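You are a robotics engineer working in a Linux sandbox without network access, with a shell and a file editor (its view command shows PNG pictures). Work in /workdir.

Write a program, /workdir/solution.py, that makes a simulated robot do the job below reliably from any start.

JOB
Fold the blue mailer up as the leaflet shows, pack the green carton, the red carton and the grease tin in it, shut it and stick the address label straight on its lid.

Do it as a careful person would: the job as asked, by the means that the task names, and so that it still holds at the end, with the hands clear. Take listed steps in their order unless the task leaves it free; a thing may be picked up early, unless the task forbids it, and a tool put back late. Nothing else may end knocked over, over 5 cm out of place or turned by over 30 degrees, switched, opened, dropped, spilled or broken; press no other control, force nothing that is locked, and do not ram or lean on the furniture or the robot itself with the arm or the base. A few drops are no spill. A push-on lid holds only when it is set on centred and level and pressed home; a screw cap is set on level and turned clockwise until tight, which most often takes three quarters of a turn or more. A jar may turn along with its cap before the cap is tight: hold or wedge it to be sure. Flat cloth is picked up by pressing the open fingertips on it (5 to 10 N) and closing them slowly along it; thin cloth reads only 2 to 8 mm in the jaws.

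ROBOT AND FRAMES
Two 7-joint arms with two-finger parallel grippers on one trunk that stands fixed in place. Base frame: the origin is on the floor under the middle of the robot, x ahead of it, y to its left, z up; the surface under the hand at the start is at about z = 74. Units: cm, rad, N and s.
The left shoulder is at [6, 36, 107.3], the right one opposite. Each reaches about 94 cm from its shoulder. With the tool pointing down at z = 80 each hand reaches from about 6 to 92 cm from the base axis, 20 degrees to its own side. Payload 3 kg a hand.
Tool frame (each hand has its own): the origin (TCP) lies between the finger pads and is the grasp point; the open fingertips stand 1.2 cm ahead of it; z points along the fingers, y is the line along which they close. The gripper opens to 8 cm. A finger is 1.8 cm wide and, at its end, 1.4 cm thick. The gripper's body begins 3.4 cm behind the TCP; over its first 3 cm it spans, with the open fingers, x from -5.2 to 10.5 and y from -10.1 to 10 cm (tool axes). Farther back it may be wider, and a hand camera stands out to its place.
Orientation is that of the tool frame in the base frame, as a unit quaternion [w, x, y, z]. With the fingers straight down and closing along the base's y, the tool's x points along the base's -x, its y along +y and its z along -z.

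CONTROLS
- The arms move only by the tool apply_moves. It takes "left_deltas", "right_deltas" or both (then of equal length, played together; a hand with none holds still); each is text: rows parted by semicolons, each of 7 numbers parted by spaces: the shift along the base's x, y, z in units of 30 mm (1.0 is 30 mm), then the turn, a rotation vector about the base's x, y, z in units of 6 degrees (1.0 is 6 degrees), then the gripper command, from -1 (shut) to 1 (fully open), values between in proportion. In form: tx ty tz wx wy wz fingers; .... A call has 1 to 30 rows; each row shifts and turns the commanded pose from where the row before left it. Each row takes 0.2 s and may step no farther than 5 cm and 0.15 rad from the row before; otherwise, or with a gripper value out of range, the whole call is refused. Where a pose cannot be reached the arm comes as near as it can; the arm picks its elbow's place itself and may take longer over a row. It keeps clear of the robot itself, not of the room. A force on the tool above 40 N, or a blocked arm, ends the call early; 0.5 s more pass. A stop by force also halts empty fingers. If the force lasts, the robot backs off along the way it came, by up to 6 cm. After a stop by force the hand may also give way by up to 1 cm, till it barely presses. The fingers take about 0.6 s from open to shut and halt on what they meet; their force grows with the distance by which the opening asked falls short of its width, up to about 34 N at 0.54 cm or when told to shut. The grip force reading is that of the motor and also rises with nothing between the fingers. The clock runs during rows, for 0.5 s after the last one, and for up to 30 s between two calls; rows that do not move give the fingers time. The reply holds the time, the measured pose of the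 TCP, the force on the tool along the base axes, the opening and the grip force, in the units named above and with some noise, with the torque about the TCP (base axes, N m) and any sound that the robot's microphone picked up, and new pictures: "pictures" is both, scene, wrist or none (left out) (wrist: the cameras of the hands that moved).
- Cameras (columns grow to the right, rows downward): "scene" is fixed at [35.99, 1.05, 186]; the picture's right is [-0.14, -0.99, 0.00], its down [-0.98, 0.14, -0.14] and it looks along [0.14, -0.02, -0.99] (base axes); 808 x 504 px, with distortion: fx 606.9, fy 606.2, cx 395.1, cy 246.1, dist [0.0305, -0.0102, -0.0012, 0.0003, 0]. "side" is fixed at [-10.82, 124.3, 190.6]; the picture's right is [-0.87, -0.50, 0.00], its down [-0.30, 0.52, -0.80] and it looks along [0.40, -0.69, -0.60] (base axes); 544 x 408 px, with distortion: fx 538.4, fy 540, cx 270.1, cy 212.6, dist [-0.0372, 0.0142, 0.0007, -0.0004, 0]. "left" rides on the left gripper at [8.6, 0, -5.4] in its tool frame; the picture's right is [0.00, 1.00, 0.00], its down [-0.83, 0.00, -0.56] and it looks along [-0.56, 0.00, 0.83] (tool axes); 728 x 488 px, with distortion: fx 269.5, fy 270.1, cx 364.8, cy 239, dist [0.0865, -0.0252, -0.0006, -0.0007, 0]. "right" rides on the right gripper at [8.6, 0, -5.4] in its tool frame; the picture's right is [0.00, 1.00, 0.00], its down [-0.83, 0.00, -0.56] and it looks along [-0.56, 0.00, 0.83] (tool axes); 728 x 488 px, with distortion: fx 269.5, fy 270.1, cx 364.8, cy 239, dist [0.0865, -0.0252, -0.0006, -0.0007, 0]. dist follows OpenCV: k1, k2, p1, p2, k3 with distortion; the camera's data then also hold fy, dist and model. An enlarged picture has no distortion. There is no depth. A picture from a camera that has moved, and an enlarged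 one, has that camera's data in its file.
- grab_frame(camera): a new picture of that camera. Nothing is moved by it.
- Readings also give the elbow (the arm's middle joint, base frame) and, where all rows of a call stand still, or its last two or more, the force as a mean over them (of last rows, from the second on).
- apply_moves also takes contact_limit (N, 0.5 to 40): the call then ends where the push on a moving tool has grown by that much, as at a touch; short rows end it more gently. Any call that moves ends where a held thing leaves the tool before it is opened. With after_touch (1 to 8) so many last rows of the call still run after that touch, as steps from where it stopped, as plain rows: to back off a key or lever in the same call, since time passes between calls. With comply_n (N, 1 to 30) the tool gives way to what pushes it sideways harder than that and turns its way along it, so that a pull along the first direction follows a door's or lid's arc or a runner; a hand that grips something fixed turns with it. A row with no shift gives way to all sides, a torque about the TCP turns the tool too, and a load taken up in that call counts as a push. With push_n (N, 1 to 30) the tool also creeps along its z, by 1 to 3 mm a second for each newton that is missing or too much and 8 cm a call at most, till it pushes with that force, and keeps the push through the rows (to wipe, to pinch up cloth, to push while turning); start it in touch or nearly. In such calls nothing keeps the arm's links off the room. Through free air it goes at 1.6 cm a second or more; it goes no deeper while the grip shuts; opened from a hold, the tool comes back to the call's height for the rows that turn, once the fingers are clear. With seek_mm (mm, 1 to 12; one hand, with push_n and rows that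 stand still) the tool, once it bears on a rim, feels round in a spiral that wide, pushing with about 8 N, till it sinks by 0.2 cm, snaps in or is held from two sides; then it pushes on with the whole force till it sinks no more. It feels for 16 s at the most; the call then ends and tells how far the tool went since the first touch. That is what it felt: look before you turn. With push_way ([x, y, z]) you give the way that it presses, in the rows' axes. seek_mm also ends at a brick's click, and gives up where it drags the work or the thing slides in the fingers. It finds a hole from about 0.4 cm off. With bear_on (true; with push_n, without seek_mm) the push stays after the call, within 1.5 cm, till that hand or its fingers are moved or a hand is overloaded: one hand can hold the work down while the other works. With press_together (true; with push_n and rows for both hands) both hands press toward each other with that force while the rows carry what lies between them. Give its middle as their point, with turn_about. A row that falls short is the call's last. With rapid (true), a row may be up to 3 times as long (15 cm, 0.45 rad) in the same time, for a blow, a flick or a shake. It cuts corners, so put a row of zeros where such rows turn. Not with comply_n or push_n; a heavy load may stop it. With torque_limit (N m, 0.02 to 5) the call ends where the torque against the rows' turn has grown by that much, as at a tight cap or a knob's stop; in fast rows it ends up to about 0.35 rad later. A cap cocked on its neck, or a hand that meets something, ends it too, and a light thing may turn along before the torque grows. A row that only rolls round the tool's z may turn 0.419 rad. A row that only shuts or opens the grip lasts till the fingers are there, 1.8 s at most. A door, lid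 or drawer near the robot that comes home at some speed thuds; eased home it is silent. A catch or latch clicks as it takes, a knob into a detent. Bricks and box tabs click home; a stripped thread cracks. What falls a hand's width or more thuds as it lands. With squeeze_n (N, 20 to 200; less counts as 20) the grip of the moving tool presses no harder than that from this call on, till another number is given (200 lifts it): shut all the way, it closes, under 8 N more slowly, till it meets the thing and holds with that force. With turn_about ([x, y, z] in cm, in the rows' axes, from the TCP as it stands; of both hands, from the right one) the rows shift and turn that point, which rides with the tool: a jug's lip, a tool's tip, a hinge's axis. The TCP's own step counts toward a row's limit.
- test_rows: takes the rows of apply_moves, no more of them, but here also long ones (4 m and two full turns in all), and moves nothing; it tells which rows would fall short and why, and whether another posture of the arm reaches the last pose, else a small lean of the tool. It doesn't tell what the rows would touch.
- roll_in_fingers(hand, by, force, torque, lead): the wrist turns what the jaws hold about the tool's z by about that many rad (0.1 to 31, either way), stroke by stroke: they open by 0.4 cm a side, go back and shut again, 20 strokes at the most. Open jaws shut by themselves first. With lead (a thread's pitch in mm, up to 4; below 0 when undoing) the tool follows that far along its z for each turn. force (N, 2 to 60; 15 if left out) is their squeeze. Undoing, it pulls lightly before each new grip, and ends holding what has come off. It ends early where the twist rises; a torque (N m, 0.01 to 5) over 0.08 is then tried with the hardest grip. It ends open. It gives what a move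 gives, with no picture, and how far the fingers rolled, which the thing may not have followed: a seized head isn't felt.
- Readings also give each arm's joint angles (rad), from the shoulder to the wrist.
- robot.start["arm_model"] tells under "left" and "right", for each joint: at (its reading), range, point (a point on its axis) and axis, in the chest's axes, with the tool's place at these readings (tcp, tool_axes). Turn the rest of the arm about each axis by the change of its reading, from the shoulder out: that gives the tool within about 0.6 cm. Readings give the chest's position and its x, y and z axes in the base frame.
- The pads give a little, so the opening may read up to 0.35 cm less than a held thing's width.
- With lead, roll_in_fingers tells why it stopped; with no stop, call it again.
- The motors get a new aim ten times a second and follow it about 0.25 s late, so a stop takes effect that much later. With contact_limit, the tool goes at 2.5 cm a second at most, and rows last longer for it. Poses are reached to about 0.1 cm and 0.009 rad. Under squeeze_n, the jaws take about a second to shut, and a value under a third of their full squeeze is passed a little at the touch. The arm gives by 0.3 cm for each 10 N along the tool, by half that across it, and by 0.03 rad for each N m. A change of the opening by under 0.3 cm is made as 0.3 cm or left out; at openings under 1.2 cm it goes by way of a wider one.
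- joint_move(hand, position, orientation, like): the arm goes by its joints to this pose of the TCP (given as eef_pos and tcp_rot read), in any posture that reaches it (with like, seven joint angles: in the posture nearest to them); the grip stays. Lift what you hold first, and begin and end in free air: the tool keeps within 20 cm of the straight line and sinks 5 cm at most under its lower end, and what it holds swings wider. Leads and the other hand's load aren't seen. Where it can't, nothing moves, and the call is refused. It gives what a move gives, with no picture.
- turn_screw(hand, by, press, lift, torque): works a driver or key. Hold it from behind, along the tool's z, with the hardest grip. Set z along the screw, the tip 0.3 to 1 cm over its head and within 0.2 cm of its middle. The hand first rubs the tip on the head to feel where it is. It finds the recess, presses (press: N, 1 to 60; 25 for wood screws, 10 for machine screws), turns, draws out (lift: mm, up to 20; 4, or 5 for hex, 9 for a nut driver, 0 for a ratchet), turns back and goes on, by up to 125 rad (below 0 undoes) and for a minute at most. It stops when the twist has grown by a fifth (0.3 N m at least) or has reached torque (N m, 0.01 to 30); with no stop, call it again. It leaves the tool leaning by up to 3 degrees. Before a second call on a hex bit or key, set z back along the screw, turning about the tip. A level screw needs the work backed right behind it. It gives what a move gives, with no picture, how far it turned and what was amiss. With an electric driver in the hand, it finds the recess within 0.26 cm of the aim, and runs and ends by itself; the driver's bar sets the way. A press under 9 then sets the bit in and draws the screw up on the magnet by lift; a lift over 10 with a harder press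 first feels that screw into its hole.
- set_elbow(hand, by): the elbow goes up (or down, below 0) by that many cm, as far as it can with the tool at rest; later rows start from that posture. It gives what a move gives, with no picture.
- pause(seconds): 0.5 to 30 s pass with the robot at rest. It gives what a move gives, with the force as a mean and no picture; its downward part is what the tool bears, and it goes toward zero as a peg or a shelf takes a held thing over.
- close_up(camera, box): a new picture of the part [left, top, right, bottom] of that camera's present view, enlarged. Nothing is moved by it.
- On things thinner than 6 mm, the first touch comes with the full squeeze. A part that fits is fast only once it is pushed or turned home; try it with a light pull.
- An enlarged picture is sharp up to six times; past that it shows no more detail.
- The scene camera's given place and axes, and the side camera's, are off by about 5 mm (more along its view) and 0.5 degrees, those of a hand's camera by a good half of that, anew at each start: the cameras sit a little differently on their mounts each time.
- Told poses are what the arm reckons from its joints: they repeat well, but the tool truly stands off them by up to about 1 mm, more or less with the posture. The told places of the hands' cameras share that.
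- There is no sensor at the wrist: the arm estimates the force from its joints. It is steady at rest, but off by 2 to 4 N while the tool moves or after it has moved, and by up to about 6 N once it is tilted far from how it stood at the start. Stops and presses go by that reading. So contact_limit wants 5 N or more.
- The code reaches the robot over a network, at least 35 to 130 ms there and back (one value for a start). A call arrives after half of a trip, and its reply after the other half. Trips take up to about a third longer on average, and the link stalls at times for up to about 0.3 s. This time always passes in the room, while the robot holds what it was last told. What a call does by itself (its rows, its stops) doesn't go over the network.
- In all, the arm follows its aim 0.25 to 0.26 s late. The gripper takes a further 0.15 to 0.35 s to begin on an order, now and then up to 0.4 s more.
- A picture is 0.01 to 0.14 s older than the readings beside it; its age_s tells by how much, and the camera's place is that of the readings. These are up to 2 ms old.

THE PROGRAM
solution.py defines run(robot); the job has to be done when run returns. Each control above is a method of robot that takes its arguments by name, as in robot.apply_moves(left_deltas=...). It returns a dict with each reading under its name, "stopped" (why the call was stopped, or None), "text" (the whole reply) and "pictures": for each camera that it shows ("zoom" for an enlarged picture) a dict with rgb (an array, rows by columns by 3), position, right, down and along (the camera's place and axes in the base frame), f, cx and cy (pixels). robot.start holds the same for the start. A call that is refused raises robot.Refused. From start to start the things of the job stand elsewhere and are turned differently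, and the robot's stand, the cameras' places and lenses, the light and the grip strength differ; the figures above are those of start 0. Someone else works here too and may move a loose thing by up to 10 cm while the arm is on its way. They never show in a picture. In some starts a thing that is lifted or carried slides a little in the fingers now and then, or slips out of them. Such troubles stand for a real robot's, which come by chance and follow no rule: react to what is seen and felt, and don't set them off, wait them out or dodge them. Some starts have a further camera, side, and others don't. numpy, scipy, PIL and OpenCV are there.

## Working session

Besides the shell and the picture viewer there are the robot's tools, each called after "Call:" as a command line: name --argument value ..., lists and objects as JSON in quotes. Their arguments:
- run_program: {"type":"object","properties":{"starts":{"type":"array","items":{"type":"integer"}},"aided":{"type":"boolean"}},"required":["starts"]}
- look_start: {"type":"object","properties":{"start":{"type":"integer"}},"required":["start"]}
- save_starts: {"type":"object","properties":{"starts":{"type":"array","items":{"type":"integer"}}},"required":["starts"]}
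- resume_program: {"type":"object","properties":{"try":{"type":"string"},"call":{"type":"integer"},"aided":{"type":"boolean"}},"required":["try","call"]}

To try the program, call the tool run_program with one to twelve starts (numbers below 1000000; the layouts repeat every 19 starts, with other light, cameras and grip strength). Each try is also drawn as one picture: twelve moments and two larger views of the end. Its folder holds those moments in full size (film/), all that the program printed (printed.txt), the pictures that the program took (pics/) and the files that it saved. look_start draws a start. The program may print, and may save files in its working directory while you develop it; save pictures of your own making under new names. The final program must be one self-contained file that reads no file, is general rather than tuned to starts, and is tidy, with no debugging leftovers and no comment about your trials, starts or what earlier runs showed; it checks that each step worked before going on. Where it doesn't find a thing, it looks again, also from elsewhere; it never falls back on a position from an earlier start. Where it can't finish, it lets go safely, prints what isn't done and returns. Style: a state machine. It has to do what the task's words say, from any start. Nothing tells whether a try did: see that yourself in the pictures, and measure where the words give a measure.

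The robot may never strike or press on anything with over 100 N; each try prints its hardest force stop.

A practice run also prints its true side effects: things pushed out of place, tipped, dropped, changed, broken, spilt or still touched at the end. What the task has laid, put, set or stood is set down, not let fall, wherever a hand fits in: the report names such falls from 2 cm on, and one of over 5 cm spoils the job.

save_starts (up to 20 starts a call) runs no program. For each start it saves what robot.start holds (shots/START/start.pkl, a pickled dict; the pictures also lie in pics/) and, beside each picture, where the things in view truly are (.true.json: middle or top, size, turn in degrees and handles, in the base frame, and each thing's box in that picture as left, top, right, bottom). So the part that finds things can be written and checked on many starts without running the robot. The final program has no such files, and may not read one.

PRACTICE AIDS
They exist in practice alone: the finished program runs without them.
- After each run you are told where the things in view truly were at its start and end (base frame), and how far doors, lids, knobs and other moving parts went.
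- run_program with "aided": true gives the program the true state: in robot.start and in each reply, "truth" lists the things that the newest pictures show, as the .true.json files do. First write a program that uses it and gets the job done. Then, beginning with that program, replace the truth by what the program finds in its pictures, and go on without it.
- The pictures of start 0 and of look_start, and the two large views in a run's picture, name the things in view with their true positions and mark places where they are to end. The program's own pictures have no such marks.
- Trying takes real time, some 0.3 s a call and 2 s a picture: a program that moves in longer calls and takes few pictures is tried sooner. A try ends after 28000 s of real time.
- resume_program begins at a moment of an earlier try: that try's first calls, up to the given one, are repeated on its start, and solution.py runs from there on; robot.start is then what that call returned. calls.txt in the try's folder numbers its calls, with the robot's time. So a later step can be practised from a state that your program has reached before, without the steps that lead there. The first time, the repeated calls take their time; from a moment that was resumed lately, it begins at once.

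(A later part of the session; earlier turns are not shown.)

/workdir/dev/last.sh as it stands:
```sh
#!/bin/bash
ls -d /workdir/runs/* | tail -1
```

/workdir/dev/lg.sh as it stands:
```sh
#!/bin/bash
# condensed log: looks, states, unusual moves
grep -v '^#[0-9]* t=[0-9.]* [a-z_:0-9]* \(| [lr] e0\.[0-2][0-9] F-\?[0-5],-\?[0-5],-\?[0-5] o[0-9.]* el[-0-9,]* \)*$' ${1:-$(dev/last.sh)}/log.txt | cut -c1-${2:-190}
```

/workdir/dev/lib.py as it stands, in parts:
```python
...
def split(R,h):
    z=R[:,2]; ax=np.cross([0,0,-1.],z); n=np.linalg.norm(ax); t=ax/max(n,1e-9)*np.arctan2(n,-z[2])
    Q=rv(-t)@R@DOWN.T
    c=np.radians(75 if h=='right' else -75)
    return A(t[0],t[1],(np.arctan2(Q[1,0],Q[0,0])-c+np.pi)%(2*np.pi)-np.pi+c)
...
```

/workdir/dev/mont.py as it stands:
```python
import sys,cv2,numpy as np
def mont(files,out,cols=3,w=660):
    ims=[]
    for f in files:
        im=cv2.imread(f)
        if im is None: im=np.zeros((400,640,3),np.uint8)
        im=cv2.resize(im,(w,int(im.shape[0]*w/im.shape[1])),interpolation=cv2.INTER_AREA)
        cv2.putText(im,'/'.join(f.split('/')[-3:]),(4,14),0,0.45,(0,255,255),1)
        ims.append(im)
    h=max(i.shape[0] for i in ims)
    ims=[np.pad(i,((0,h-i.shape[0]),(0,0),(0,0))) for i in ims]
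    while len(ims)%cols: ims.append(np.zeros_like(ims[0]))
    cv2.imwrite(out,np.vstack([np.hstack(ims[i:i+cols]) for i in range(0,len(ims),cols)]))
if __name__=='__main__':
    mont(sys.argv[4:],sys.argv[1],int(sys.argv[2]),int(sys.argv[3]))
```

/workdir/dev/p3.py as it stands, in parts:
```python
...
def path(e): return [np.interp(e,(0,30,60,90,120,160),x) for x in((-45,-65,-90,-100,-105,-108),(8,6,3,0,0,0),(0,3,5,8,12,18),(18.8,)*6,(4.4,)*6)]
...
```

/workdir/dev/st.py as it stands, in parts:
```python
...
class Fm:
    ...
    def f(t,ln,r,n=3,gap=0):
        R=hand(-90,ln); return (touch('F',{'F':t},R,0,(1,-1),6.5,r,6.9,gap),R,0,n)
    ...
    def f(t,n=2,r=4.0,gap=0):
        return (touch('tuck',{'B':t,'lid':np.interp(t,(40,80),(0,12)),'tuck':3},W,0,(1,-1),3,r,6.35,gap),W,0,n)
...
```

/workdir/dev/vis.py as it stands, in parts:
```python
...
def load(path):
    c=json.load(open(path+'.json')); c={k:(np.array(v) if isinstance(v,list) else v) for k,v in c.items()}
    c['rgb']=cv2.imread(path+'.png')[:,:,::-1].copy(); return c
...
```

Call:
run_program --starts '[19,22,25,32]' --aided true

```text
start 19: the program ran to its end; ended at 628 s after 329 calls; force stops 0; side effects: order label is still touched; picture: runs/085_start19/film.png
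truly, at the start (base frame, cm): blue mailer middle [46.0, 2.7, 74.1], turned -73.0 degrees; green carton middle [63.1, 35.1, 75.6], turned -100.0 degrees; blue mailer inside top [46.3, 2.9, 74.3], turned -73.0 degrees; red carton middle [55.4, 36.4, 75.6], turned -100.0 degrees; grease tin middle [47.9, 37.7, 75.6], turned -100.0 degrees; address label middle [48.1, -36.6, 81.5], turned -85.0 degrees; order board middle [55.2, 36.4, 74.4], turned -100.0 degrees; orange towel middle [64.8, 56.0, 75.9], its own corners [[61.8, 51.2, 74.3], [56.2, 59.6, 74.3], [59.7, 60.9, 78.0], [77.1, 47.5, 74.3]], 36% lying open; blue mailer left lid wing middle [59.8, 18.9, 74.1], turned to 0.0 degrees (shut 90.0, open 0.0); blue mailer right back ear middle [58.1, -6.1, 74.1], turned to 0.0 degrees (shut 90.0, open 0.0); blue mailer right inner wall middle [52.2, -17.1, 74.1], turned to 0.0 degrees (shut 90.0, open 0.0); blue mailer right wall top middle [51.0, -13.6, 74.1], turned to 0.0 degrees (shut 90.0, open 0.0); blue mailer right outer wall middle [49.9, -10.0, 74.1], turned to -0.0 degrees (shut 90.0, open 0.0); blue mailer left back ear middle [50.9, 16.9, 74.1], turned to 0.0 degrees (shut 90.0, open 0.0); blue mailer right lid wing middle [66.5, -2.7, 74.1], turned to 0.0 degrees (shut 90.0, open 0.0); blue mailer left inner wall middle [39.8, 22.6, 74.1], turned to 0.0 degrees (shut 90.0, open 0.0)
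truly, at the end (base frame, cm): blue mailer middle [61.6, 7.3, 74.1], turned -90.0 degrees; green carton middle [61.9, 4.0, 75.1], turned -1.0 degrees; blue mailer inside top [62.0, 7.3, 74.3], turned -90.0 degrees; red carton middle [62.0, 10.0, 75.1], turned 1.0 degrees; grease tin middle [61.2, 6.3, 76.7], turned -100.0 degrees; address label middle [58.4, -2.4, 86.6], turned -91.0 degrees; blue mailer right lid wing middle [61.7, -1.1, 83.8], turned to 96.3 degrees (shut 90.0, open 0.0); blue mailer tuck flap middle [57.7, 7.4, 88.0], turned to 83.4 degrees (shut 90.0, open 0.0); blue mailer right wall top middle [61.5, -2.2, 81.1], turned to 83.1 degrees (shut 90.0, open 0.0); blue mailer right front ear middle [58.4, -2.2, 77.5], turned to 89.5 degrees (shut 90.0, open 0.0); blue mailer lid middle [63.8, 7.3, 85.4], turned to 37.8 degrees (shut 90.0, open 0.0); blue mailer right inner wall middle [61.5, -1.8, 77.7], turned to 96.3 degrees (shut 90.0, open 0.0); blue mailer right outer wall middle [61.5, -2.5, 77.6], turned to 89.6 degrees (shut 90.0, open 0.0); blue mailer right back ear middle [64.6, -2.2, 77.4], turned to 89.5 degrees (shut 90.0, open 0.0); blue mailer front wall middle [55.9, 7.4, 77.6], turned to 90.1 degrees (shut 90.0, open 0.0); blue mailer back wall middle [67.2, 7.3, 77.6], turned to 90.4 degrees (shut 90.0, open 0.0)
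truly, parts that move: blue mailer left lid wing turns from 90 (shut) to 0 (open) degrees: 0 at the start, -0.4 to 159.3 on the way, 93.2 at the end; blue mailer right back ear turns from 90 (shut) to 0 (open) degrees: 0 at the start, -1.2 to 144.9 on the way, 89.5 at the end; blue mailer right inner wall turns from 90 (shut) to 0 (open) degrees: 0 at the start, 0 to 106.3 on the way, 96.3 at the end; blue mailer right wall top turns from 90 (shut) to 0 (open) degrees: 0 at the start, 0 to 97.9 on the way, 83.1 at the end; blue mailer right outer wall turns from 90 (shut) to 0 (open) degrees: -0 at the start, -0 to 90.4 on the way, 89.6 at the end; blue mailer left back ear turns from 90 (shut) to 0 (open) degrees: 0 at the start, -2.6 to 138.4 on the way, 89.5 at the end; blue mailer right lid wing turns from 90 (shut) to 0 (open) degrees: 0 at the start, 0 to 159.3 on the way, 96.3 at the end; blue mailer left inner wall turns from 90 (shut) to 0 (open) degrees: 0 at the start, 0 to 111.7 on the way, 98 at the end
FAILED stick_label the mailer has been moved

start 22: the program ran to its end; ended at 76 s after 37 calls; force stops 0; side effects: none; picture: runs/085_start22/film.png
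truly, at the start (base frame, cm): blue mailer middle [35.5, 7.5, 74.1], turned -100.0 degrees; green carton middle [50.4, 41.0, 75.6], turned -81.0 degrees; blue mailer inside top [35.9, 7.5, 74.3], turned -100.0 degrees; red carton middle [42.7, 39.8, 75.6], turned -81.0 degrees; grease tin middle [35.2, 38.7, 75.6], turned -81.0 degrees; address label middle [45.2, -31.0, 81.5], turned -99.0 degrees; order board middle [42.5, 39.8, 74.4], turned -81.0 degrees; blue mailer right lid wing middle [51.3, -6.7, 74.1], turned to 0.0 degrees (shut 90.0, open 0.0); blue mailer lid middle [53.3, 4.4, 74.1], turned to -0.0 degrees (shut 90.0, open 0.0); blue mailer tuck flap middle [61.8, 2.8, 74.1], turned to -0.0 degrees (shut 90.0, open 0.0); blue mailer right back ear middle [42.3, -5.9, 74.1], turned to 0.0 degrees (shut 90.0, open 0.0); blue mailer left inner wall middle [39.2, 28.0, 74.1], turned to 0.0 degrees (shut 90.0, open 0.0); blue mailer back wall middle [44.5, 5.9, 74.1], turned to -0.0 degrees (shut 90.0, open 0.0); blue mailer left wall top middle [38.6, 24.4, 74.1], turned to 0.0 degrees (shut 90.0, open 0.0); blue mailer left lid wing middle [55.3, 15.4, 74.1], turned to 0.0 degrees (shut 90.0, open 0.0); orange towel middle [59.8, 61.0, 75.9], its own corners [[56.8, 56.2, 74.3], [51.2, 64.6, 74.3], [54.7, 65.9, 78.0], [72.1, 52.5, 74.3]], 36% lying open
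truly, at the end (base frame, cm): blue mailer middle [34.9, 7.4, 74.1], turned -99.0 degrees; green carton middle [50.4, 41.0, 75.6], turned -81.0 degrees; blue mailer inside top [35.3, 7.3, 74.3], turned -99.0 degrees; red carton middle [42.7, 39.8, 75.6], turned -81.0 degrees; grease tin middle [35.2, 38.7, 75.6], turned -81.0 degrees; address label middle [45.2, -31.0, 81.5], turned -99.0 degrees; blue mailer left front ear middle [30.4, 20.2, 77.4], turned to -11.4 degrees (shut 90.0, open 0.0); blue mailer front wall middle [29.1, 8.3, 77.6], turned to 86.7 degrees (shut 90.0, open 0.0); blue mailer left outer wall middle [36.9, 20.5, 74.2], turned to 0.0 degrees (shut 90.0, open 0.0); blue mailer left wall top middle [37.5, 24.3, 74.2], turned to 0.0 degrees (shut 90.0, open 0.0); blue mailer left inner wall middle [38.0, 27.9, 74.2], turned to -0.0 degrees (shut 90.0, open 0.0); blue mailer left back ear middle [45.6, 17.9, 74.2], turned to 0.0 degrees (shut 90.0, open 0.0); blue mailer right front ear middle [26.8, -3.5, 77.4], turned to -11.4 degrees (shut 90.0, open 0.0); order board middle [42.5, 39.8, 74.4], turned -81.0 degrees; blue mailer back wall middle [43.9, 6.0, 74.1], turned to 0.0 degrees (shut 90.0, open 0.0); label feeder middle [49.5, -31.6, 77.7], turned -99.0 degrees
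truly, parts that move: blue mailer right lid wing turns from 90 (shut) to 0 (open) degrees: 0 at the start, 0 to 0 on the way, 0 at the end; blue mailer lid turns from 90 (shut) to 0 (open) degrees: -0 at the start, -0 to -0 on the way, -0 at the end; blue mailer tuck flap turns from 90 (shut) to 0 (open) degrees: -0 at the start, -0 to -0 on the way, -0 at the end; blue mailer right back ear turns from 90 (shut) to 0 (open) degrees: 0 at the start, 0 to 0.1 on the way, 0.1 at the end; blue mailer left inner wall turns from 90 (shut) to 0 (open) degrees: 0 at the start, 0 to 0 on the way, -0 at the end; blue mailer back wall turns from 90 (shut) to 0 (open) degrees: -0 at the start, -0 to -0 on the way, 0 at the end; blue mailer left wall top turns from 90 (shut) to 0 (open) degrees: 0 at the start, 0 to 0 on the way, 0 at the end; blue mailer left lid wing turns from 90 (shut) to 0 (open) degrees: 0 at the start, 0 to 0 on the way, 0 at the end
FAILED square_up a hand did not get to its aim

start 25: the program ran to its end; ended at 66 s after 32 calls; force stops 0; side effects: order box is still touched; picture: runs/085_start25/film.png
truly, at the start (base frame, cm): blue mailer middle [56.3, 16.5, 74.1], turned -111.0 degrees; green carton middle [83.4, 45.8, 75.6], turned -93.0 degrees; blue mailer inside top [56.7, 16.4, 74.3], turned -111.0 degrees; red carton middle [75.6, 46.2, 75.6], turned -93.0 degrees; grease tin middle [68.0, 46.6, 75.6], turned -93.0 degrees; address label middle [63.2, -23.8, 81.5], turned -121.0 degrees; blue mailer left front ear middle [52.3, 30.9, 74.1], turned to -0.0 degrees (shut 90.0, open 0.0); blue mailer right inner wall middle [48.9, -2.9, 74.1], turned to 0.0 degrees (shut 90.0, open 0.0); blue mailer right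 wall top middle [50.2, 0.6, 74.1], turned to 0.0 degrees (shut 90.0, open 0.0); blue mailer left inner wall middle [63.8, 35.9, 74.1], turned to 0.0 degrees (shut 90.0, open 0.0); blue mailer right outer wall middle [51.6, 4.1, 74.1], turned to -0.0 degrees (shut 90.0, open 0.0); blue mailer left wall top middle [62.5, 32.4, 74.1], turned to 0.0 degrees (shut 90.0, open 0.0); blue mailer left outer wall middle [61.1, 28.9, 74.1], turned to -0.0 degrees (shut 90.0, open 0.0); blue mailer right back ear middle [60.4, 2.1, 74.1], turned to 0.0 degrees (shut 90.0, open 0.0); blue mailer front wall middle [47.9, 19.8, 74.1], turned to 0.0 degrees (shut 90.0, open 0.0); blue mailer right front ear middle [43.7, 8.5, 74.1], turned to -0.0 degrees (shut 90.0, open 0.0)
truly, at the end (base frame, cm): blue mailer middle [55.2, 16.6, 74.1], turned -109.0 degrees; green carton middle [83.4, 45.8, 75.6], turned -93.0 degrees; blue mailer inside top [55.6, 16.4, 74.3], turned -109.0 degrees; red carton middle [75.6, 46.2, 75.6], turned -93.0 degrees; grease tin middle [68.0, 46.6, 75.6], turned -93.0 degrees; address label middle [63.2, -23.8, 81.5], turned -121.0 degrees; blue mailer front wall middle [49.6, 18.5, 77.6], turned to 85.5 degrees (shut 90.0, open 0.0); blue mailer back wall middle [63.8, 13.6, 74.1], turned to 0.0 degrees (shut 90.0, open 0.0); blue mailer right front ear middle [45.3, 7.3, 77.4], turned to -8.1 degrees (shut 90.0, open 0.0); blue mailer left outer wall middle [59.6, 29.1, 74.2], turned to 0.0 degrees (shut 90.0, open 0.0); blue mailer left back ear middle [67.6, 25.0, 74.2], turned to 0.1 degrees (shut 90.0, open 0.0); blue mailer left front ear middle [53.2, 30.0, 77.4], turned to -8.1 degrees (shut 90.0, open 0.0); blue mailer left wall top middle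 [60.8, 32.7, 74.2], turned to 0.0 degrees (shut 90.0, open 0.0); blue mailer right outer wall middle [50.8, 4.0, 74.2], turned to 0.0 degrees (shut 90.0, open 0.0); blue mailer right back ear middle [59.7, 2.3, 74.2], turned to 0.0 degrees (shut 90.0, open 0.0); blue mailer lid middle [72.2, 10.6, 74.2], turned to -0.0 degrees (shut 90.0, open 0.0)
truly, parts that move: blue mailer left front ear turns from 90 (shut) to 0 (open) degrees: -0 at the start, -19.4 to -0 on the way, -8.1 at the end; blue mailer right inner wall turns from 90 (shut) to 0 (open) degrees: 0 at the start, 0 to 0 on the way, -0 at the end; blue mailer right wall top turns from 90 (shut) to 0 (open) degrees: 0 at the start, 0 to 0 on the way, 0 at the end; blue mailer left inner wall turns from 90 (shut) to 0 (open) degrees: 0 at the start, 0 to 0 on the way, 0 at the end; blue mailer right outer wall turns from 90 (shut) to 0 (open) degrees: -0 at the start, -0 to -0 on the way, 0 at the end; blue mailer left wall top turns from 90 (shut) to 0 (open) degrees: 0 at the start, 0 to 0 on the way, 0 at the end; blue mailer left outer wall turns from 90 (shut) to 0 (open) degrees: -0 at the start, -0 to 0.1 on the way, 0 at the end; blue mailer right back ear turns from 90 (shut) to 0 (open) degrees: 0 at the start, 0 to 0 on the way, 0 at the end
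FAILED front_wall a hand did not get to its aim

start 32: the program ran to its end; ended at 634 s after 330 calls; force stops 0; side effects: order label is still touched; picture: runs/085_start32/film.png
truly, at the start (base frame, cm): blue mailer middle [52.3, -2.0, 74.1], turned -116.0 degrees; green carton middle [54.5, 28.8, 75.6], turned 83.0 degrees; blue mailer inside top [52.7, -2.2, 74.3], turned -116.0 degrees; red carton middle [62.3, 27.9, 75.6], turned 83.0 degrees; grease tin middle [69.8, 27.0, 75.6], turned 83.0 degrees; address label middle [54.0, -44.9, 81.5], turned -76.0 degrees; order board middle [62.5, 27.8, 74.4], turned 83.0 degrees; blue mailer left inner wall middle [61.3, 16.7, 74.1], turned to 0.0 degrees (shut 90.0, open 0.0); blue mailer left front ear middle [49.4, 12.7, 74.1], turned to -0.0 degrees (shut 90.0, open 0.0); blue mailer left wall top middle [59.7, 13.4, 74.1], turned to 0.0 degrees (shut 90.0, open 0.0); blue mailer right lid wing middle [63.7, -20.0, 74.1], turned to 0.0 degrees (shut 90.0, open 0.0); blue mailer right back ear middle [55.2, -16.7, 74.1], turned to 0.0 degrees (shut 90.0, open 0.0); blue mailer left outer wall middle [58.1, 10.0, 74.1], turned to -0.0 degrees (shut 90.0, open 0.0); label feeder middle [58.2, -43.8, 77.7], turned -76.0 degrees; blue mailer lid middle [68.6, -9.8, 74.1], turned to -0.0 degrees (shut 90.0, open 0.0); blue mailer tuck flap middle [76.3, -13.5, 74.1], turned to -0.0 degrees (shut 90.0, open 0.0)
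truly, at the end (base frame, cm): blue mailer middle [62.1, 0.5, 74.1], turned -86.0 degrees; green carton middle [62.9, -2.7, 75.1], turned -175.0 degrees; blue mailer inside top [62.5, 0.5, 74.3], turned -86.0 degrees; red carton middle [62.4, 3.3, 75.1], turned -175.0 degrees; grease tin middle [61.9, 0.0, 76.7], turned 88.0 degrees; address label middle [59.6, -4.3, 90.0], turned -91.0 degrees; blue mailer tuck flap middle [57.0, 0.1, 85.8], turned to 84.0 degrees (shut 90.0, open 0.0); blue mailer lid middle [63.5, 0.6, 84.5], turned to 50.2 degrees (shut 90.0, open 0.0); blue mailer right lid wing middle [62.5, -8.1, 82.5], turned to 93.4 degrees (shut 90.0, open 0.0); blue mailer right wall top middle [62.9, -9.0, 81.1], turned to 83.2 degrees (shut 90.0, open 0.0); blue mailer front wall middle [56.5, 0.0, 77.6], turned to 89.7 degrees (shut 90.0, open 0.0); blue mailer right front ear middle [59.7, -9.2, 77.5], turned to 89.5 degrees (shut 90.0, open 0.0); blue mailer right inner wall middle [62.9, -8.6, 77.7], turned to 96.2 degrees (shut 90.0, open 0.0); blue mailer right outer wall middle [62.9, -9.3, 77.6], turned to 89.6 degrees (shut 90.0, open 0.0); blue mailer left lid wing middle [61.2, 9.0, 82.5], turned to 92.9 degrees (shut 90.0, open 0.0); blue mailer right back ear middle [66.0, -8.8, 77.4], turned to 89.5 degrees (shut 90.0, open 0.0)
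truly, parts that move: blue mailer left inner wall turns from 90 (shut) to 0 (open) degrees: 0 at the start, 0 to 110 on the way, 98.3 at the end; blue mailer left front ear turns from 90 (shut) to 0 (open) degrees: -0 at the start, -26.5 to 131.3 on the way, 89.5 at the end; blue mailer left wall top turns from 90 (shut) to 0 (open) degrees: 0 at the start, -0.5 to 93.4 on the way, 81 at the end; blue mailer right lid wing turns from 90 (shut) to 0 (open) degrees: 0 at the start, 0 to 158 on the way, 93.4 at the end; blue mailer right back ear turns from 90 (shut) to 0 (open) degrees: 0 at the start, -1.2 to 145.5 on the way, 89.5 at the end; blue mailer left outer wall turns from 90 (shut) to 0 (open) degrees: -0 at the start, -0 to 90.4 on the way, 89.7 at the end; blue mailer lid turns from 90 (shut) to 0 (open) degrees: -0 at the start, -2.1 to 64.1 on the way, 50.2 at the end; blue mailer tuck flap turns from 90 (shut) to 0 (open) degrees: -0 at the start, -0 to 142.5 on the way, 84 at the end
FAILED stick_label the mailer has been moved
```

```bash
cd /workdir; dev/lg.sh runs/085_start19 170 | grep -v "approach\|^== pack\|GOOD" | sed 's/look:[0-9]*<//; s/stand_back:[0-9]*</sb</'; for s in 22 25; do tail -5 runs/085_start$s/log.txt | cut -c1-260; done
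```

```text
== survey
layout 0 [45.97, 2.75, -72.82]
== overhang
#14 t=16 overhang:680 | l e0.10 F1,1,2 o0.00 el26,30 | r e0.20 F0,-4,7 o0.00 el28,-22 
      LOOK sb<overhang:690 [39.4, 0.7, -72.67] d=0.22 
== overhang
== front_wall
#25 t=36 front_wall:700 | r e0.71 F-1,-4,19 o7.96 el25,-21 
#27 t=47 front_wall:701 | l e0.51 F1,2,15 o0.00 el0,11 
      LOOK sb<front_wall:706 [39.6, 0.8, -73.7] d=0.42 
== square_up
      LOOK sb<bring_to:663<square_up:714 [47.5, 3.03, -90.0] d=0.03 LF=-12
== square_up
== back_wall
#54 t=106 back_wall:723 | r e0.67 F-3,-5,17 o2.96 el31,-22 
#63 t=145 back_wall:733 | l e0.52 F-2,1,15 o7.96 el26,32 
#64 t=147 back_wall:733 | l e0.81 F-4,1,23 o7.96 el26,32 
   straighten right [ 0.34 -0.06 -0.49  2.12  0.38  1.16 -1.89] [ 0.14 -0.06 -0.29  2.12  0.4   1.16 -1.9 ]
      LOOK sb<back_wall:741 [47.18, 3.0, -89.9] d=0.35 tuck=2 LB=-1
== side_wall
      LOOK side_wall:750 [58.53, -1.99, -90.08] d=0.04 F=87 B=74 RF=-12 RB=-1 LF=-12
      LOOK fold_ears:785<side_wall:753 [58.52, -1.99, -90.08] d=0.00 F=87 B=65 RF=-12 RB=-1 LF=76
#95 t=231 raise_side:795 | l e0.26 F2,7,0 o0.00 el27,31 
#104 t=257 lock_side:813 | l e0.15 F1,0,1 o1.91 el25,19 stopped in row 12 (left hand): the held thing left the tool; the commanded pose is now the meas
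#105 t=258 lock_side:814 | l e0.30 F2,-2,6 o0.90 el25,19 
#107 t=262 lock_side:819 | l e0.33 F1,1,7 o1.25 el23,16  heard: click, click
   straighten left [ 0.64 -0.08 -0.78  2.13  0.36  1.15 -1.87] [-0.01 -0.06 -0.15  2.12  0.41  1.16 -1.91]
      LOOK sb<side_wall:763 [58.79, -2.09, -90.28] d=0.32 tuck=1 RF=-12 Rw=2
== side_wall
      LOOK side_wall:750 [58.48, 12.99, -90.07] d=0.04 F=90 B=91 lid=1 RF=-12 Lo=90 Lt=81 Li=98 LF=90 LB=90
      LOOK fold_ears:785<side_wall:753 [58.43, 12.92, -89.94] d=0.10 F=90 B=89 lid=1 Rw=1 Lo=90 Lt=81 Li=98 LF=90 LB=90
#144 t=343 lock_side:814 | r e0.28 F2,-6,6 o0.90 el29,-21 
#146 t=348 lock_side:819 | r e0.28 F1,-6,6 o1.25 el32,-23  heard: click, click
   straighten right [-0.54 -0.05  0.37  2.11  0.43  1.18 -1.93] [-0.29 -0.05  0.12  2.12  0.42  1.18 -1.92]
      LOOK sb<side_wall:763 [58.41, 12.9, -89.99] d=0.03 lid=1 tuck=1 Lo=90 Lt=81 Li=98 LF=90 LB=90
== centre
      LOOK sb<bring_to:663<centre:829 [56.43, -0.1, -89.65] d=0.18 tuck=1 Ro=90 Rt=83 Rw=1 Lt=81
== centre
      LOOK pack:841 [56.45, -0.11, -89.83] d=0.05 F=90 B=89 tuck=1 Ro=90 Rt=83 Ri=96 RF=90 RB=90 Rw=1
   straighten left [ 0.33 -0.06 -0.49  2.12  0.39  1.17 -1.89] [ 0.04 -0.06 -0.19  2.12  0.4   1.17 -1.9 ]
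      LOOK sb<pack:847 [56.43, -0.1, -89.65] d=0.05 tuck=1 Ro=90 Rt=83 Rw=1 Lt=81
      LOOK pack:841 [56.42, -0.11, -89.82] d=0.04 F=90 B=89 tuck=1 Lo=90 Lt=81 Li=98 LF=90 LB=90
   straighten left [ 0.43 -0.06 -0.58  2.12  0.38  1.17 -1.9 ] [-0.02 -0.05 -0.14  2.12  0.4   1.17 -1.91]
      LOOK sb<pack:847 [56.43, -0.1, -89.65] d=0.04 tuck=1 Ro=90 Rt=83 Rw=1 Lt=81
      LOOK pack:841 [56.44, -0.1, -89.79] d=0.04 F=90 B=89 tuck=1 Ro=90 Rt=83 Ri=96 Lo=90 Lt=81 Li=98
      LOOK sb<pack:847 [56.43, -0.1, -89.65] d=0.04 tuck=1 Ro=90 Rt=83 Rw=1 Lt=81
== wing
      LOOK sb<wing:889 [56.39, -0.16, -89.9] d=0.09 tuck=1 Ro=90 Rt=83 Rw=94 Lt=81
== wing
   straighten left [ 0.37 -0.06 -0.53  2.12  0.39  1.17 -1.89] [-0.1  -0.05 -0.06  2.12  0.41  1.18 -1.91]
      LOOK sb<wing:889 [56.4, -0.1, -90.0] d=0.12 tuck=1 Ro=90 Rt=83 Rw=94 Lt=81 Lw=93
== crease_tuck
      LOOK sb<crease_tuck:902 [56.4, -0.1, -90.0] d=0.02 tuck=25 Rt=83 Rw=94 Lo=90 Lt=81 Lw=93
== shut
      LOOK shut:916 [56.69, -0.15, -89.43] d=0.40 F=90 B=90 lid=4 tuck=141 Rt=83 Ri=96 RB=90 Rw=94 Lt=81 Lw=93
      LOOK shut:916 [56.56, -0.13, -89.71] d=0.18 F=90 B=91 lid=13 tuck=143 Rt=83 Ri=96 Rw=94 Lt=81 Li=98 Lw=93
#290 t=580 shut:918 | l e0.18 F6,2,3 o3.67 el19,19 
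      LOOK shut:916 [56.42, -0.1, -90.0] d=0.19 F=90 B=91 lid=30 tuck=142 Rt=83 Ri=96 Rw=94 Lt=81 Li=98 Lw=93
#294 t=583 shut:918 | l e0.28 F1,3,7 o4.02 el22,23 
      LOOK shut:916 [56.21, -0.1, -89.88] d=0.23 F=90 B=91 lid=53 tuck=126 Rt=83 Ri=96 Rw=94 Lt=81 Li=98 Lw=93
#298 t=585 shut:918 | l e0.27 F3,2,6 o4.41 el23,23 
      LOOK sb<shut:922 [56.06, -0.1, -89.73] d=0.17 Ro=90 Rt=83 Rw=94 Lo=90 Lt=81 Lw=93
      LOOK sb<press_lid:933<shut:923 [60.56, -0.2, -89.73] d=4.52 Ro=90 Rt=83 Rw=94 Lo=90 Lt=81 Lw=93
== take_label
== stick_label
FAILED stick_label Trouble('the mailer has been moved') 
      AT [61.56, 7.33, -90.48] F=90 B=90 lid=38 tuck=83 Ro=90 Rt=83 Ri=96 RF=90 RB=90 Rw=96
      LOOK look:624<stand_back:628<front_wall:706 [34.9, 7.38, -98.63] d=0.52 LF=-11
== square_up
#34 t=76 approach:633 | l e12.64 F0,1,0 o4.00 el-20,16  left hand out of reach, approached as far as the arm can: row 9 (row 9: joint 2, 4 at its end (1 is at the shoulder); short by 1.2 cm and 0.017 rad)
FAILED square_up Trouble('a hand did not get to its aim') 
      AT [34.9, 7.37, -98.58] F=87 RF=-11 LF=-11
#27 t=47 front_wall:701 | r e0.69 F0,-2,14 o0.00 el21,-14 
#28 t=62 pause 
#29 t=65 front_wall:703 | r e3.69 F0,-1,-2 o0.00 el21,-18  right hand out of reach, approached as far as the arm can: row 12 (row 12: the arm would meet the other arm; short by 1.2 cm and 0.035 rad)
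FAILED front_wall Trouble('a hand did not get to its aim') 
      AT [55.17, 16.58, -109.28] F=86 RF=-8 LF=-8
```

```bash
cd /workdir; grep -h -B1 -A22 ">> s7" runs/065_start0/log.txt | cut -c1-150 | head -24; grep -h -A14 "#42 t\|#46 t=333" runs/064_start0/log.txt | cut -c1-150 | tail -3;  grep -A9 "^#101 " runs/085_start19/log.txt | cut -c1-150; ls runs/085_start19/pics | grep -c png; grep -h "lock_side\|Lt=" runs/085_start32/log.txt | head -14 | cut -c1-170
```

```text
#28 t=347.6 | r e0.07 F0,2,-1 o2.20 el30,-21 j0.5,0.8,0.2,1.7,-0.3,0.7,0.8 
      >> s7  ([58.5, 16.0, 74.2], -90.0, 0) F=88.9 Lo=89.6 Ro=89.2 Li=86.5 Ri=63.8 Lt=92.9 Rt=98 LB=89.5 RB=89.5 RF=89.5
#30 t=349.3 | r e0.14 F0,2,2 o1.78 el30,-21 j0.5,0.8,0.2,1.7,-0.2,0.7,0.8 
      >>  shut ([58.5, 15.9, 74.2], -90.0, 0) F=88.9 Lo=89.6 Ro=89.5 Li=86.5 Ri=83 Lt=92.9 Rt=83.8 LB=89.5 RB=89.5 RF=89.5
#32 t=351.3 | r e0.15 F-2,1,4 o1.13 el30,-22 j0.4,0.8,0.3,1.7,-0.2,0.6,0.8 
      >>  roll 3 ([58.4, 15.9, 74.1], -90.0, 0) F=88.9 Lo=89.6 Ro=89.6 Li=86.5 Ri=105 Lt=92.9 Rt=70.5 RB=89.5 RF=89.5 Rw=1.4
#34 t=352.6 | r e0.09 F1,2,3 o0.99 el30,-22 j0.4,0.8,0.3,1.7,-0.2,0.6,0.8 
      >>  roll 5 ([58.4, 15.9, 74.2], -91.0, 0) F=88.8 Lo=89.6 Ro=89.8 Li=86.5 Ri=103 Lt=92.9 Rt=77.3 RB=89.5 RF=89.5 Rw=1.4
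#36 t=356.4 | r e0.26 F-1,-2,7 o1.28 el34,-24 j0.2,1.0,0.7,1.5,-0.8,1.1,1.1  heard: click, click
      >>  in ([58.5, 16.0, 74.2], -90.0, 0) B=89.1 F=89.1 Lo=89.6 Ro=90.4 Ri=86.3 Lt=92.9 Rt=94.2 RB=89.9 RF=89.9 Rw=1.4
#38 t=358.9 | r e0.04 F-1,-1,1 o3.20 el34,-23 j0.2,1.0,0.6,1.4,-0.8,1.2,1.2 
      >>  open ([58.5, 16.0, 74.2], -90.0, 0) B=89.1 F=89.1 Lo=89.6 Ro=89.6 Ri=86.5 Lt=92.9 Rt=92.9 RB=89.5 RF=89.5 Rw=1.4
#40 t=361.0 | r e0.11 F0,1,0 o4.52 el31,-30 j-0.0,0.8,0.9,1.7,-0.7,1.0,1.1 
      >>  up ([58.5, 16.0, 74.2], -90.0, 0) F=89.1 Lo=89.6 Ro=89.6 Li=86.5 Ri=86.5 Lt=92.9 Rt=92.9 RB=89.5 RF=89.5 Rw=1.4
#42 t=362.7 | l e0.07 F1,2,-1 o3.47 el25,34 j-0.1,0.4,0.4,2.4,0.5,0.3,-1.8 
      >>   ([58.4, 16.0, 74.1], -90.0, 0) F=89.1 Lo=89.6 Ro=89.6 Li=86.5 Ri=86.5 Lt=92.9 Rt=92.9 RB=89.5 RF=89.5 Rw=1.4
#44 t=364.6 | l e0.05 F-1,0,-2 o3.47 el18,34 j-0.1,0.1,0.4,2.5,0.4,0.5,-1.7 
#45 t=367.9 | l e0.02 F0,0,-1 o3.47 el19,38 j-0.3,0.2,0.1,2.1,-0.0,0.9,-1.7 | r e0.06 F0,1,0 o4.52 el17,-55 j-1.4,0.7,1.4,2.0,-0.8,1.1,-1.2 
joint_move t=371.2 right [-1.43  0.67  1.39  2.05 -0.76  1.1  -1.24] [-0.13  0.17 -0.04  2.1   0.01  0.87 -1.75] [ 0.04 -0.   -0.04]
   FIND [58.4  15.98 74.  ] -90.0 Lo=89.6 Li=86.5 Lt=92.9 lid=0.7 tuck=1
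      >>  roll 3 ([58.4, 16.0, 74.2], -90.0, 1) F=90 Lo=89.6 Li=86.6 Lt=92.8 Rt=22.1 LB=89.5 RB=60 LF=89.5 RF=89.4 Rw=10.6
#59 t=350.8 | r e0.23 F-1,0,5 o0.65 el34,-24 
      >>  in ([58.4, 16.0, 74.2], -90.0, 0) F=89.9 Lo=89.6 Li=86.6 Lt=92.8 Rt=22.1 LB=89.5 RB=60 LF=89.5 RF=90.6 Rw=10.6
#101 t=245 leave_front_wall:649 | r e0.13 F1,-2,-2 o3.47 el9,-33 
#102 t=250 raise_side:806 | r e0.05 F3,-2,0 o0.00 el27,-30 
#103 t=253 lock_side:811 | l e0.04 F1,1,1 o5.38 el25,18 
#104 t=257 lock_side:813 | l e0.15 F1,0,1 o1.91 el25,19 stopped in row 12 (left hand): the held thing left the tool; the commanded pose is now the mea
#105 t=258 lock_side:814 | l e0.30 F2,-2,6 o0.90 el25,19 
#106 t=259 lock_side:816 | l e0.25 F3,-1,4 o0.90 el25,20 
#107 t=262 lock_side:819 | l e0.33 F1,1,7 o1.25 el23,16  heard: click, click
#108 t=264 lock_side:821 | l e0.06 F0,1,-2 o3.20 el23,16 
#109 t=267 lock_side:822 | l e0.06 F1,0,0 o4.49 el13,33 
#110 t=268 side_wall:758 | r e0.10 F1,-1,1 o0.00 el23,-31 
152
#103 t=256 lock_side:811 | l e0.07 F2,-2,3 o5.42 el24,15 
#104 t=260 lock_side:813 | l e0.08 F0,-1,1 o2.22 el25,16 
#105 t=262 lock_side:814 | l e0.14 F2,-1,1 o0.90 el25,16 
#106 t=263 lock_side:816 | l e0.10 F0,-2,2 o0.90 el25,16 
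#107 t=266 lock_side:819 | l e0.28 F-1,-3,5 o1.25 el24,13  heard: click, click
#108 t=268 lock_side:821 | l e0.10 F1,-2,-1 o3.24 el23,13 
#109 t=271 lock_side:822 | l e0.04 F1,-1,-1 o4.52 el15,29 
      LOOK look:624<approach:634<take_front_wall:641<side_wall:748 [60.38, -9.39, -90.1] d=0.05 F=88 B=91 lid=2 tuck=1 Lo=90 Lt=81 Li=99 LF=90 LB=90
      LOOK look:624<side_wall:750 [59.91, 8.4, -89.95] d=0.14 F=90 B=91 lid=1 Lo=90 Lt=81 Li=99 LF=90 LB=90
      LOOK look:624<fold_ears:785<side_wall:753 [59.87, 8.41, -90.19] d=0.08 F=90 B=89 lid=1 Rw=1 Lo=90 Lt=81 Li=99 LF=90 LB=90
#142 t=343 lock_side:811 | r e0.03 F0,2,0 o5.34 el30,-24 
#143 t=346 lock_side:813 | r e0.07 F1,1,-3 o2.26 el30,-24 
#144 t=348 lock_side:814 | r e0.18 F1,0,1 o1.76 el30,-24 
#145 t=350 lock_side:816 | r e0.18 F-2,1,3 o0.97 el30,-25 
```

```bash
cd /workdir; P=runs/085_start19/pics; ls $P | grep png | tail -42 | tr '\n' ' '; python3 dev/mont.py v/m1.png 3 560 $P/296_left.png $P/297_right.png $P/295_zoom.png $P/301_zoom.png $P/302_left.png $P/303_right.png
```

```text
299_left.png 300_right.png 302_zoom.png 303_left.png 304_right.png 313_zoom.png 314_left.png 315_right.png 317_zoom.png 318_left.png 319_right.png 323_zoom.png 324_left.png 325_right.png 327_zoom.png 328_left.png 329_right.png 331_zoom.png 332_left.png 333_right.png 335_zoom.png 336_left.png 337_right.png 341_zoom.png 342_left.png 343_right.png 345_zoom.png 346_left.png 347_right.png 353_zoom.png 354_left.png 355_right.png 356_zoom.png 357_right.png 359_zoom.png 360_right.png 365_zoom.png 366_left.png 367_right.png 368_zoom.png 369_left.png 370_right.png [ WARN:0@0.007] global loadsave.cpp:275 findDecoder imread_('runs/085_start19/pics/296_left.png'): can't open/read file: check file path/integrity
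[ WARN:0@0.010] global loadsave.cpp:275 findDecoder imread_('runs/085_start19/pics/297_right.png'): can't open/read file: check file path/integrity
[ WARN:0@0.011] global loadsave.cpp:275 findDecoder imread_('runs/085_start19/pics/295_zoom.png'): can't open/read file: check file path/integrity
[ WARN:0@0.013] global loadsave.cpp:275 findDecoder imread_('runs/085_start19/pics/301_zoom.png'): can't open/read file: check file path/integrity
[ WARN:0@0.015] global loadsave.cpp:275 findDecoder imread_('runs/085_start19/pics/302_left.png'): can't open/read file: check file path/integrity
[ WARN:0@0.016] global loadsave.cpp:275 findDecoder imread_('runs/085_start19/pics/303_right.png'): can't open/read file: check file path/integrity
```

```bash
cd /workdir; P=runs/085_start19/pics; grep -c "grab_frame\|close_up" runs/085_start19/calls.txt; ls $P | grep png | grep -vc ^000; cat > dev/looks.py <<'E'
import json,glob,os,re,cv2,numpy as np
def looks(run):
    calls=[l.split() for l in open(run+'/calls.txt')]
    n=[int(c[0]) for c in calls if c[3] in('grab_frame','close_up')]
    files=sorted(f for f in glob.glob(run+'/pics/*.png') if not os.path.basename(f).startswith('000'))
    F=dict(zip(n,files)); out=[]
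    for l in open(run+'/looks.jsonl'):
        d=json.loads(l); d['files']=[(F[k] if k else run+'/pics/000_%s.png'%c,c) for k,c,z in d['pics'] if k==0 or k in F]; out.append(d)
    return out
def picture(f):
    p=json.load(open(f[:-4]+'.json')); p['rgb']=cv2.imread(f)[:,:,::-1].copy(); return p
if __name__=='__main__':
    import sys
    for i,d in enumerate(looks(sys.argv[1])):
        if len(sys.argv)<3 or re.search(sys.argv[2],d['where']): print(i,d['kind'],re.sub('look:\d+<','',d['where']),*[os.path.basename(f) for f,c in d['files']])
E
python3 dev/looks.py runs/085_start19 'shut|side_wall'; grep -A14 "shut:916 \[56.21" runs/085_start19/log.txt | cut -c1-150
```

```text
148
148
9 mailer approach:634<take_front_wall:641<side_wall:748 095_zoom.png 096_left.png 097_right.png
10 mailer side_wall:750 102_zoom.png 103_left.png 104_right.png
11 mailer fold_ears:785<side_wall:753 114_zoom.png 115_left.png 116_right.png
12 mailer stand_back:628<side_wall:763 140_zoom.png 141_left.png 142_right.png
13 mailer approach:634<take_front_wall:641<side_wall:748 144_zoom.png 145_left.png 146_right.png
14 mailer side_wall:750 150_zoom.png 151_left.png 152_right.png
15 mailer fold_ears:785<side_wall:753 162_zoom.png 163_left.png 164_right.png
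16 mailer stand_back:628<side_wall:763 184_zoom.png 185_left.png 186_right.png
40 mailer approach:634<shut:907 317_zoom.png 318_left.png 319_right.png
41 mailer shut:916 323_zoom.png 324_left.png 325_right.png
42 mailer shut:916 327_zoom.png 328_left.png 329_right.png
43 mailer shut:916 331_zoom.png 332_left.png 333_right.png
44 mailer shut:916 335_zoom.png 336_left.png 337_right.png
45 mailer stand_back:628<shut:922 341_zoom.png 342_left.png 343_right.png
46 mailer approach:634<press_lid:928<shut:923 345_zoom.png 346_left.png 347_right.png
47 mailer stand_back:628<press_lid:933<shut:923 353_zoom.png 354_left.png 355_right.png
      LOOK look:624<shut:916 [56.21, -0.1, -89.88] d=0.23 F=90 B=91 lid=53 tuck=126 Rt=83 Ri=96 Rw=94 Lt=81 Li=98 Lw=93
#298 t=585 shut:918 | l e0.27 F3,2,6 o4.41 el23,23 
#299 t=589 shut:920 | l e0.10 F2,0,0 o8.00 el21,25 
#300 t=592 stand_back:627 | l e0.07 F2,-1,2 o8.00 el12,37 | r e0.02 F0,0,0 o3.35 el12,-37 
      LOOK look:624<stand_back:628<shut:922 [56.06, -0.1, -89.73] d=0.17 Ro=90 Rt=83 Rw=94 Lo=90 Lt=81 Lw=93
#304 t=596 approach:633 | l e0.06 F1,1,0 o8.00 el21,25 
      LOOK look:624<approach:634<press_lid:928<shut:923 [56.07, -0.1, -89.89] d=0.03 F=90 lid=39 tuck=84 Ro=90 Rt=83 Ri=96 RF=90 Rw=94 Lt=81 Lw=93
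#308 t=599 press_lid:929 | l e0.15 F1,2,2 o8.00 el25,22 
#309 t=603 pause 
#310 t=605 press_lid:931 | l e0.07 F1,-1,1 o8.00 el21,25 
#311 t=608 stand_back:627 | l e0.09 F1,1,0 o8.00 el12,37 | r e0.04 F0,1,0 o3.35 el12,-37 
      LOOK look:624<stand_back:628<press_lid:933<shut:923 [60.56, -0.2, -89.73] d=4.52 Ro=90 Rt=83 Rw=94 Lo=90 Lt=81 Lw=93
== take_label
#317 t=616 take_label:938 | r e0.07 F0,0,1 o2.96 el10,-60 
#320 t=620 take_label:942 | r e0.05 F-1,0,0 o1.29 el11,-58 /workdir/dev/looks.py:15: SyntaxWarning: invalid escape sequence '\d'
  if len(sys.argv)<3 or re.search(sys.argv[2],d['where']): print(i,d['kind'],re.sub('look:\d+<','',d['where']),*[os.path.basename(f) for f,c in d['files']])
```

```bash
cd /workdir; sed -i "s/re.sub('look/re.sub(r'look/" dev/looks.py; P=runs/085_start19/pics; python3 dev/mont.py v/m1.png 3 560 $P/328_left.png $P/332_left.png $P/336_left.png $P/329_right.png $P/333_right.png $P/337_right.png
```

```text
(no output)
```

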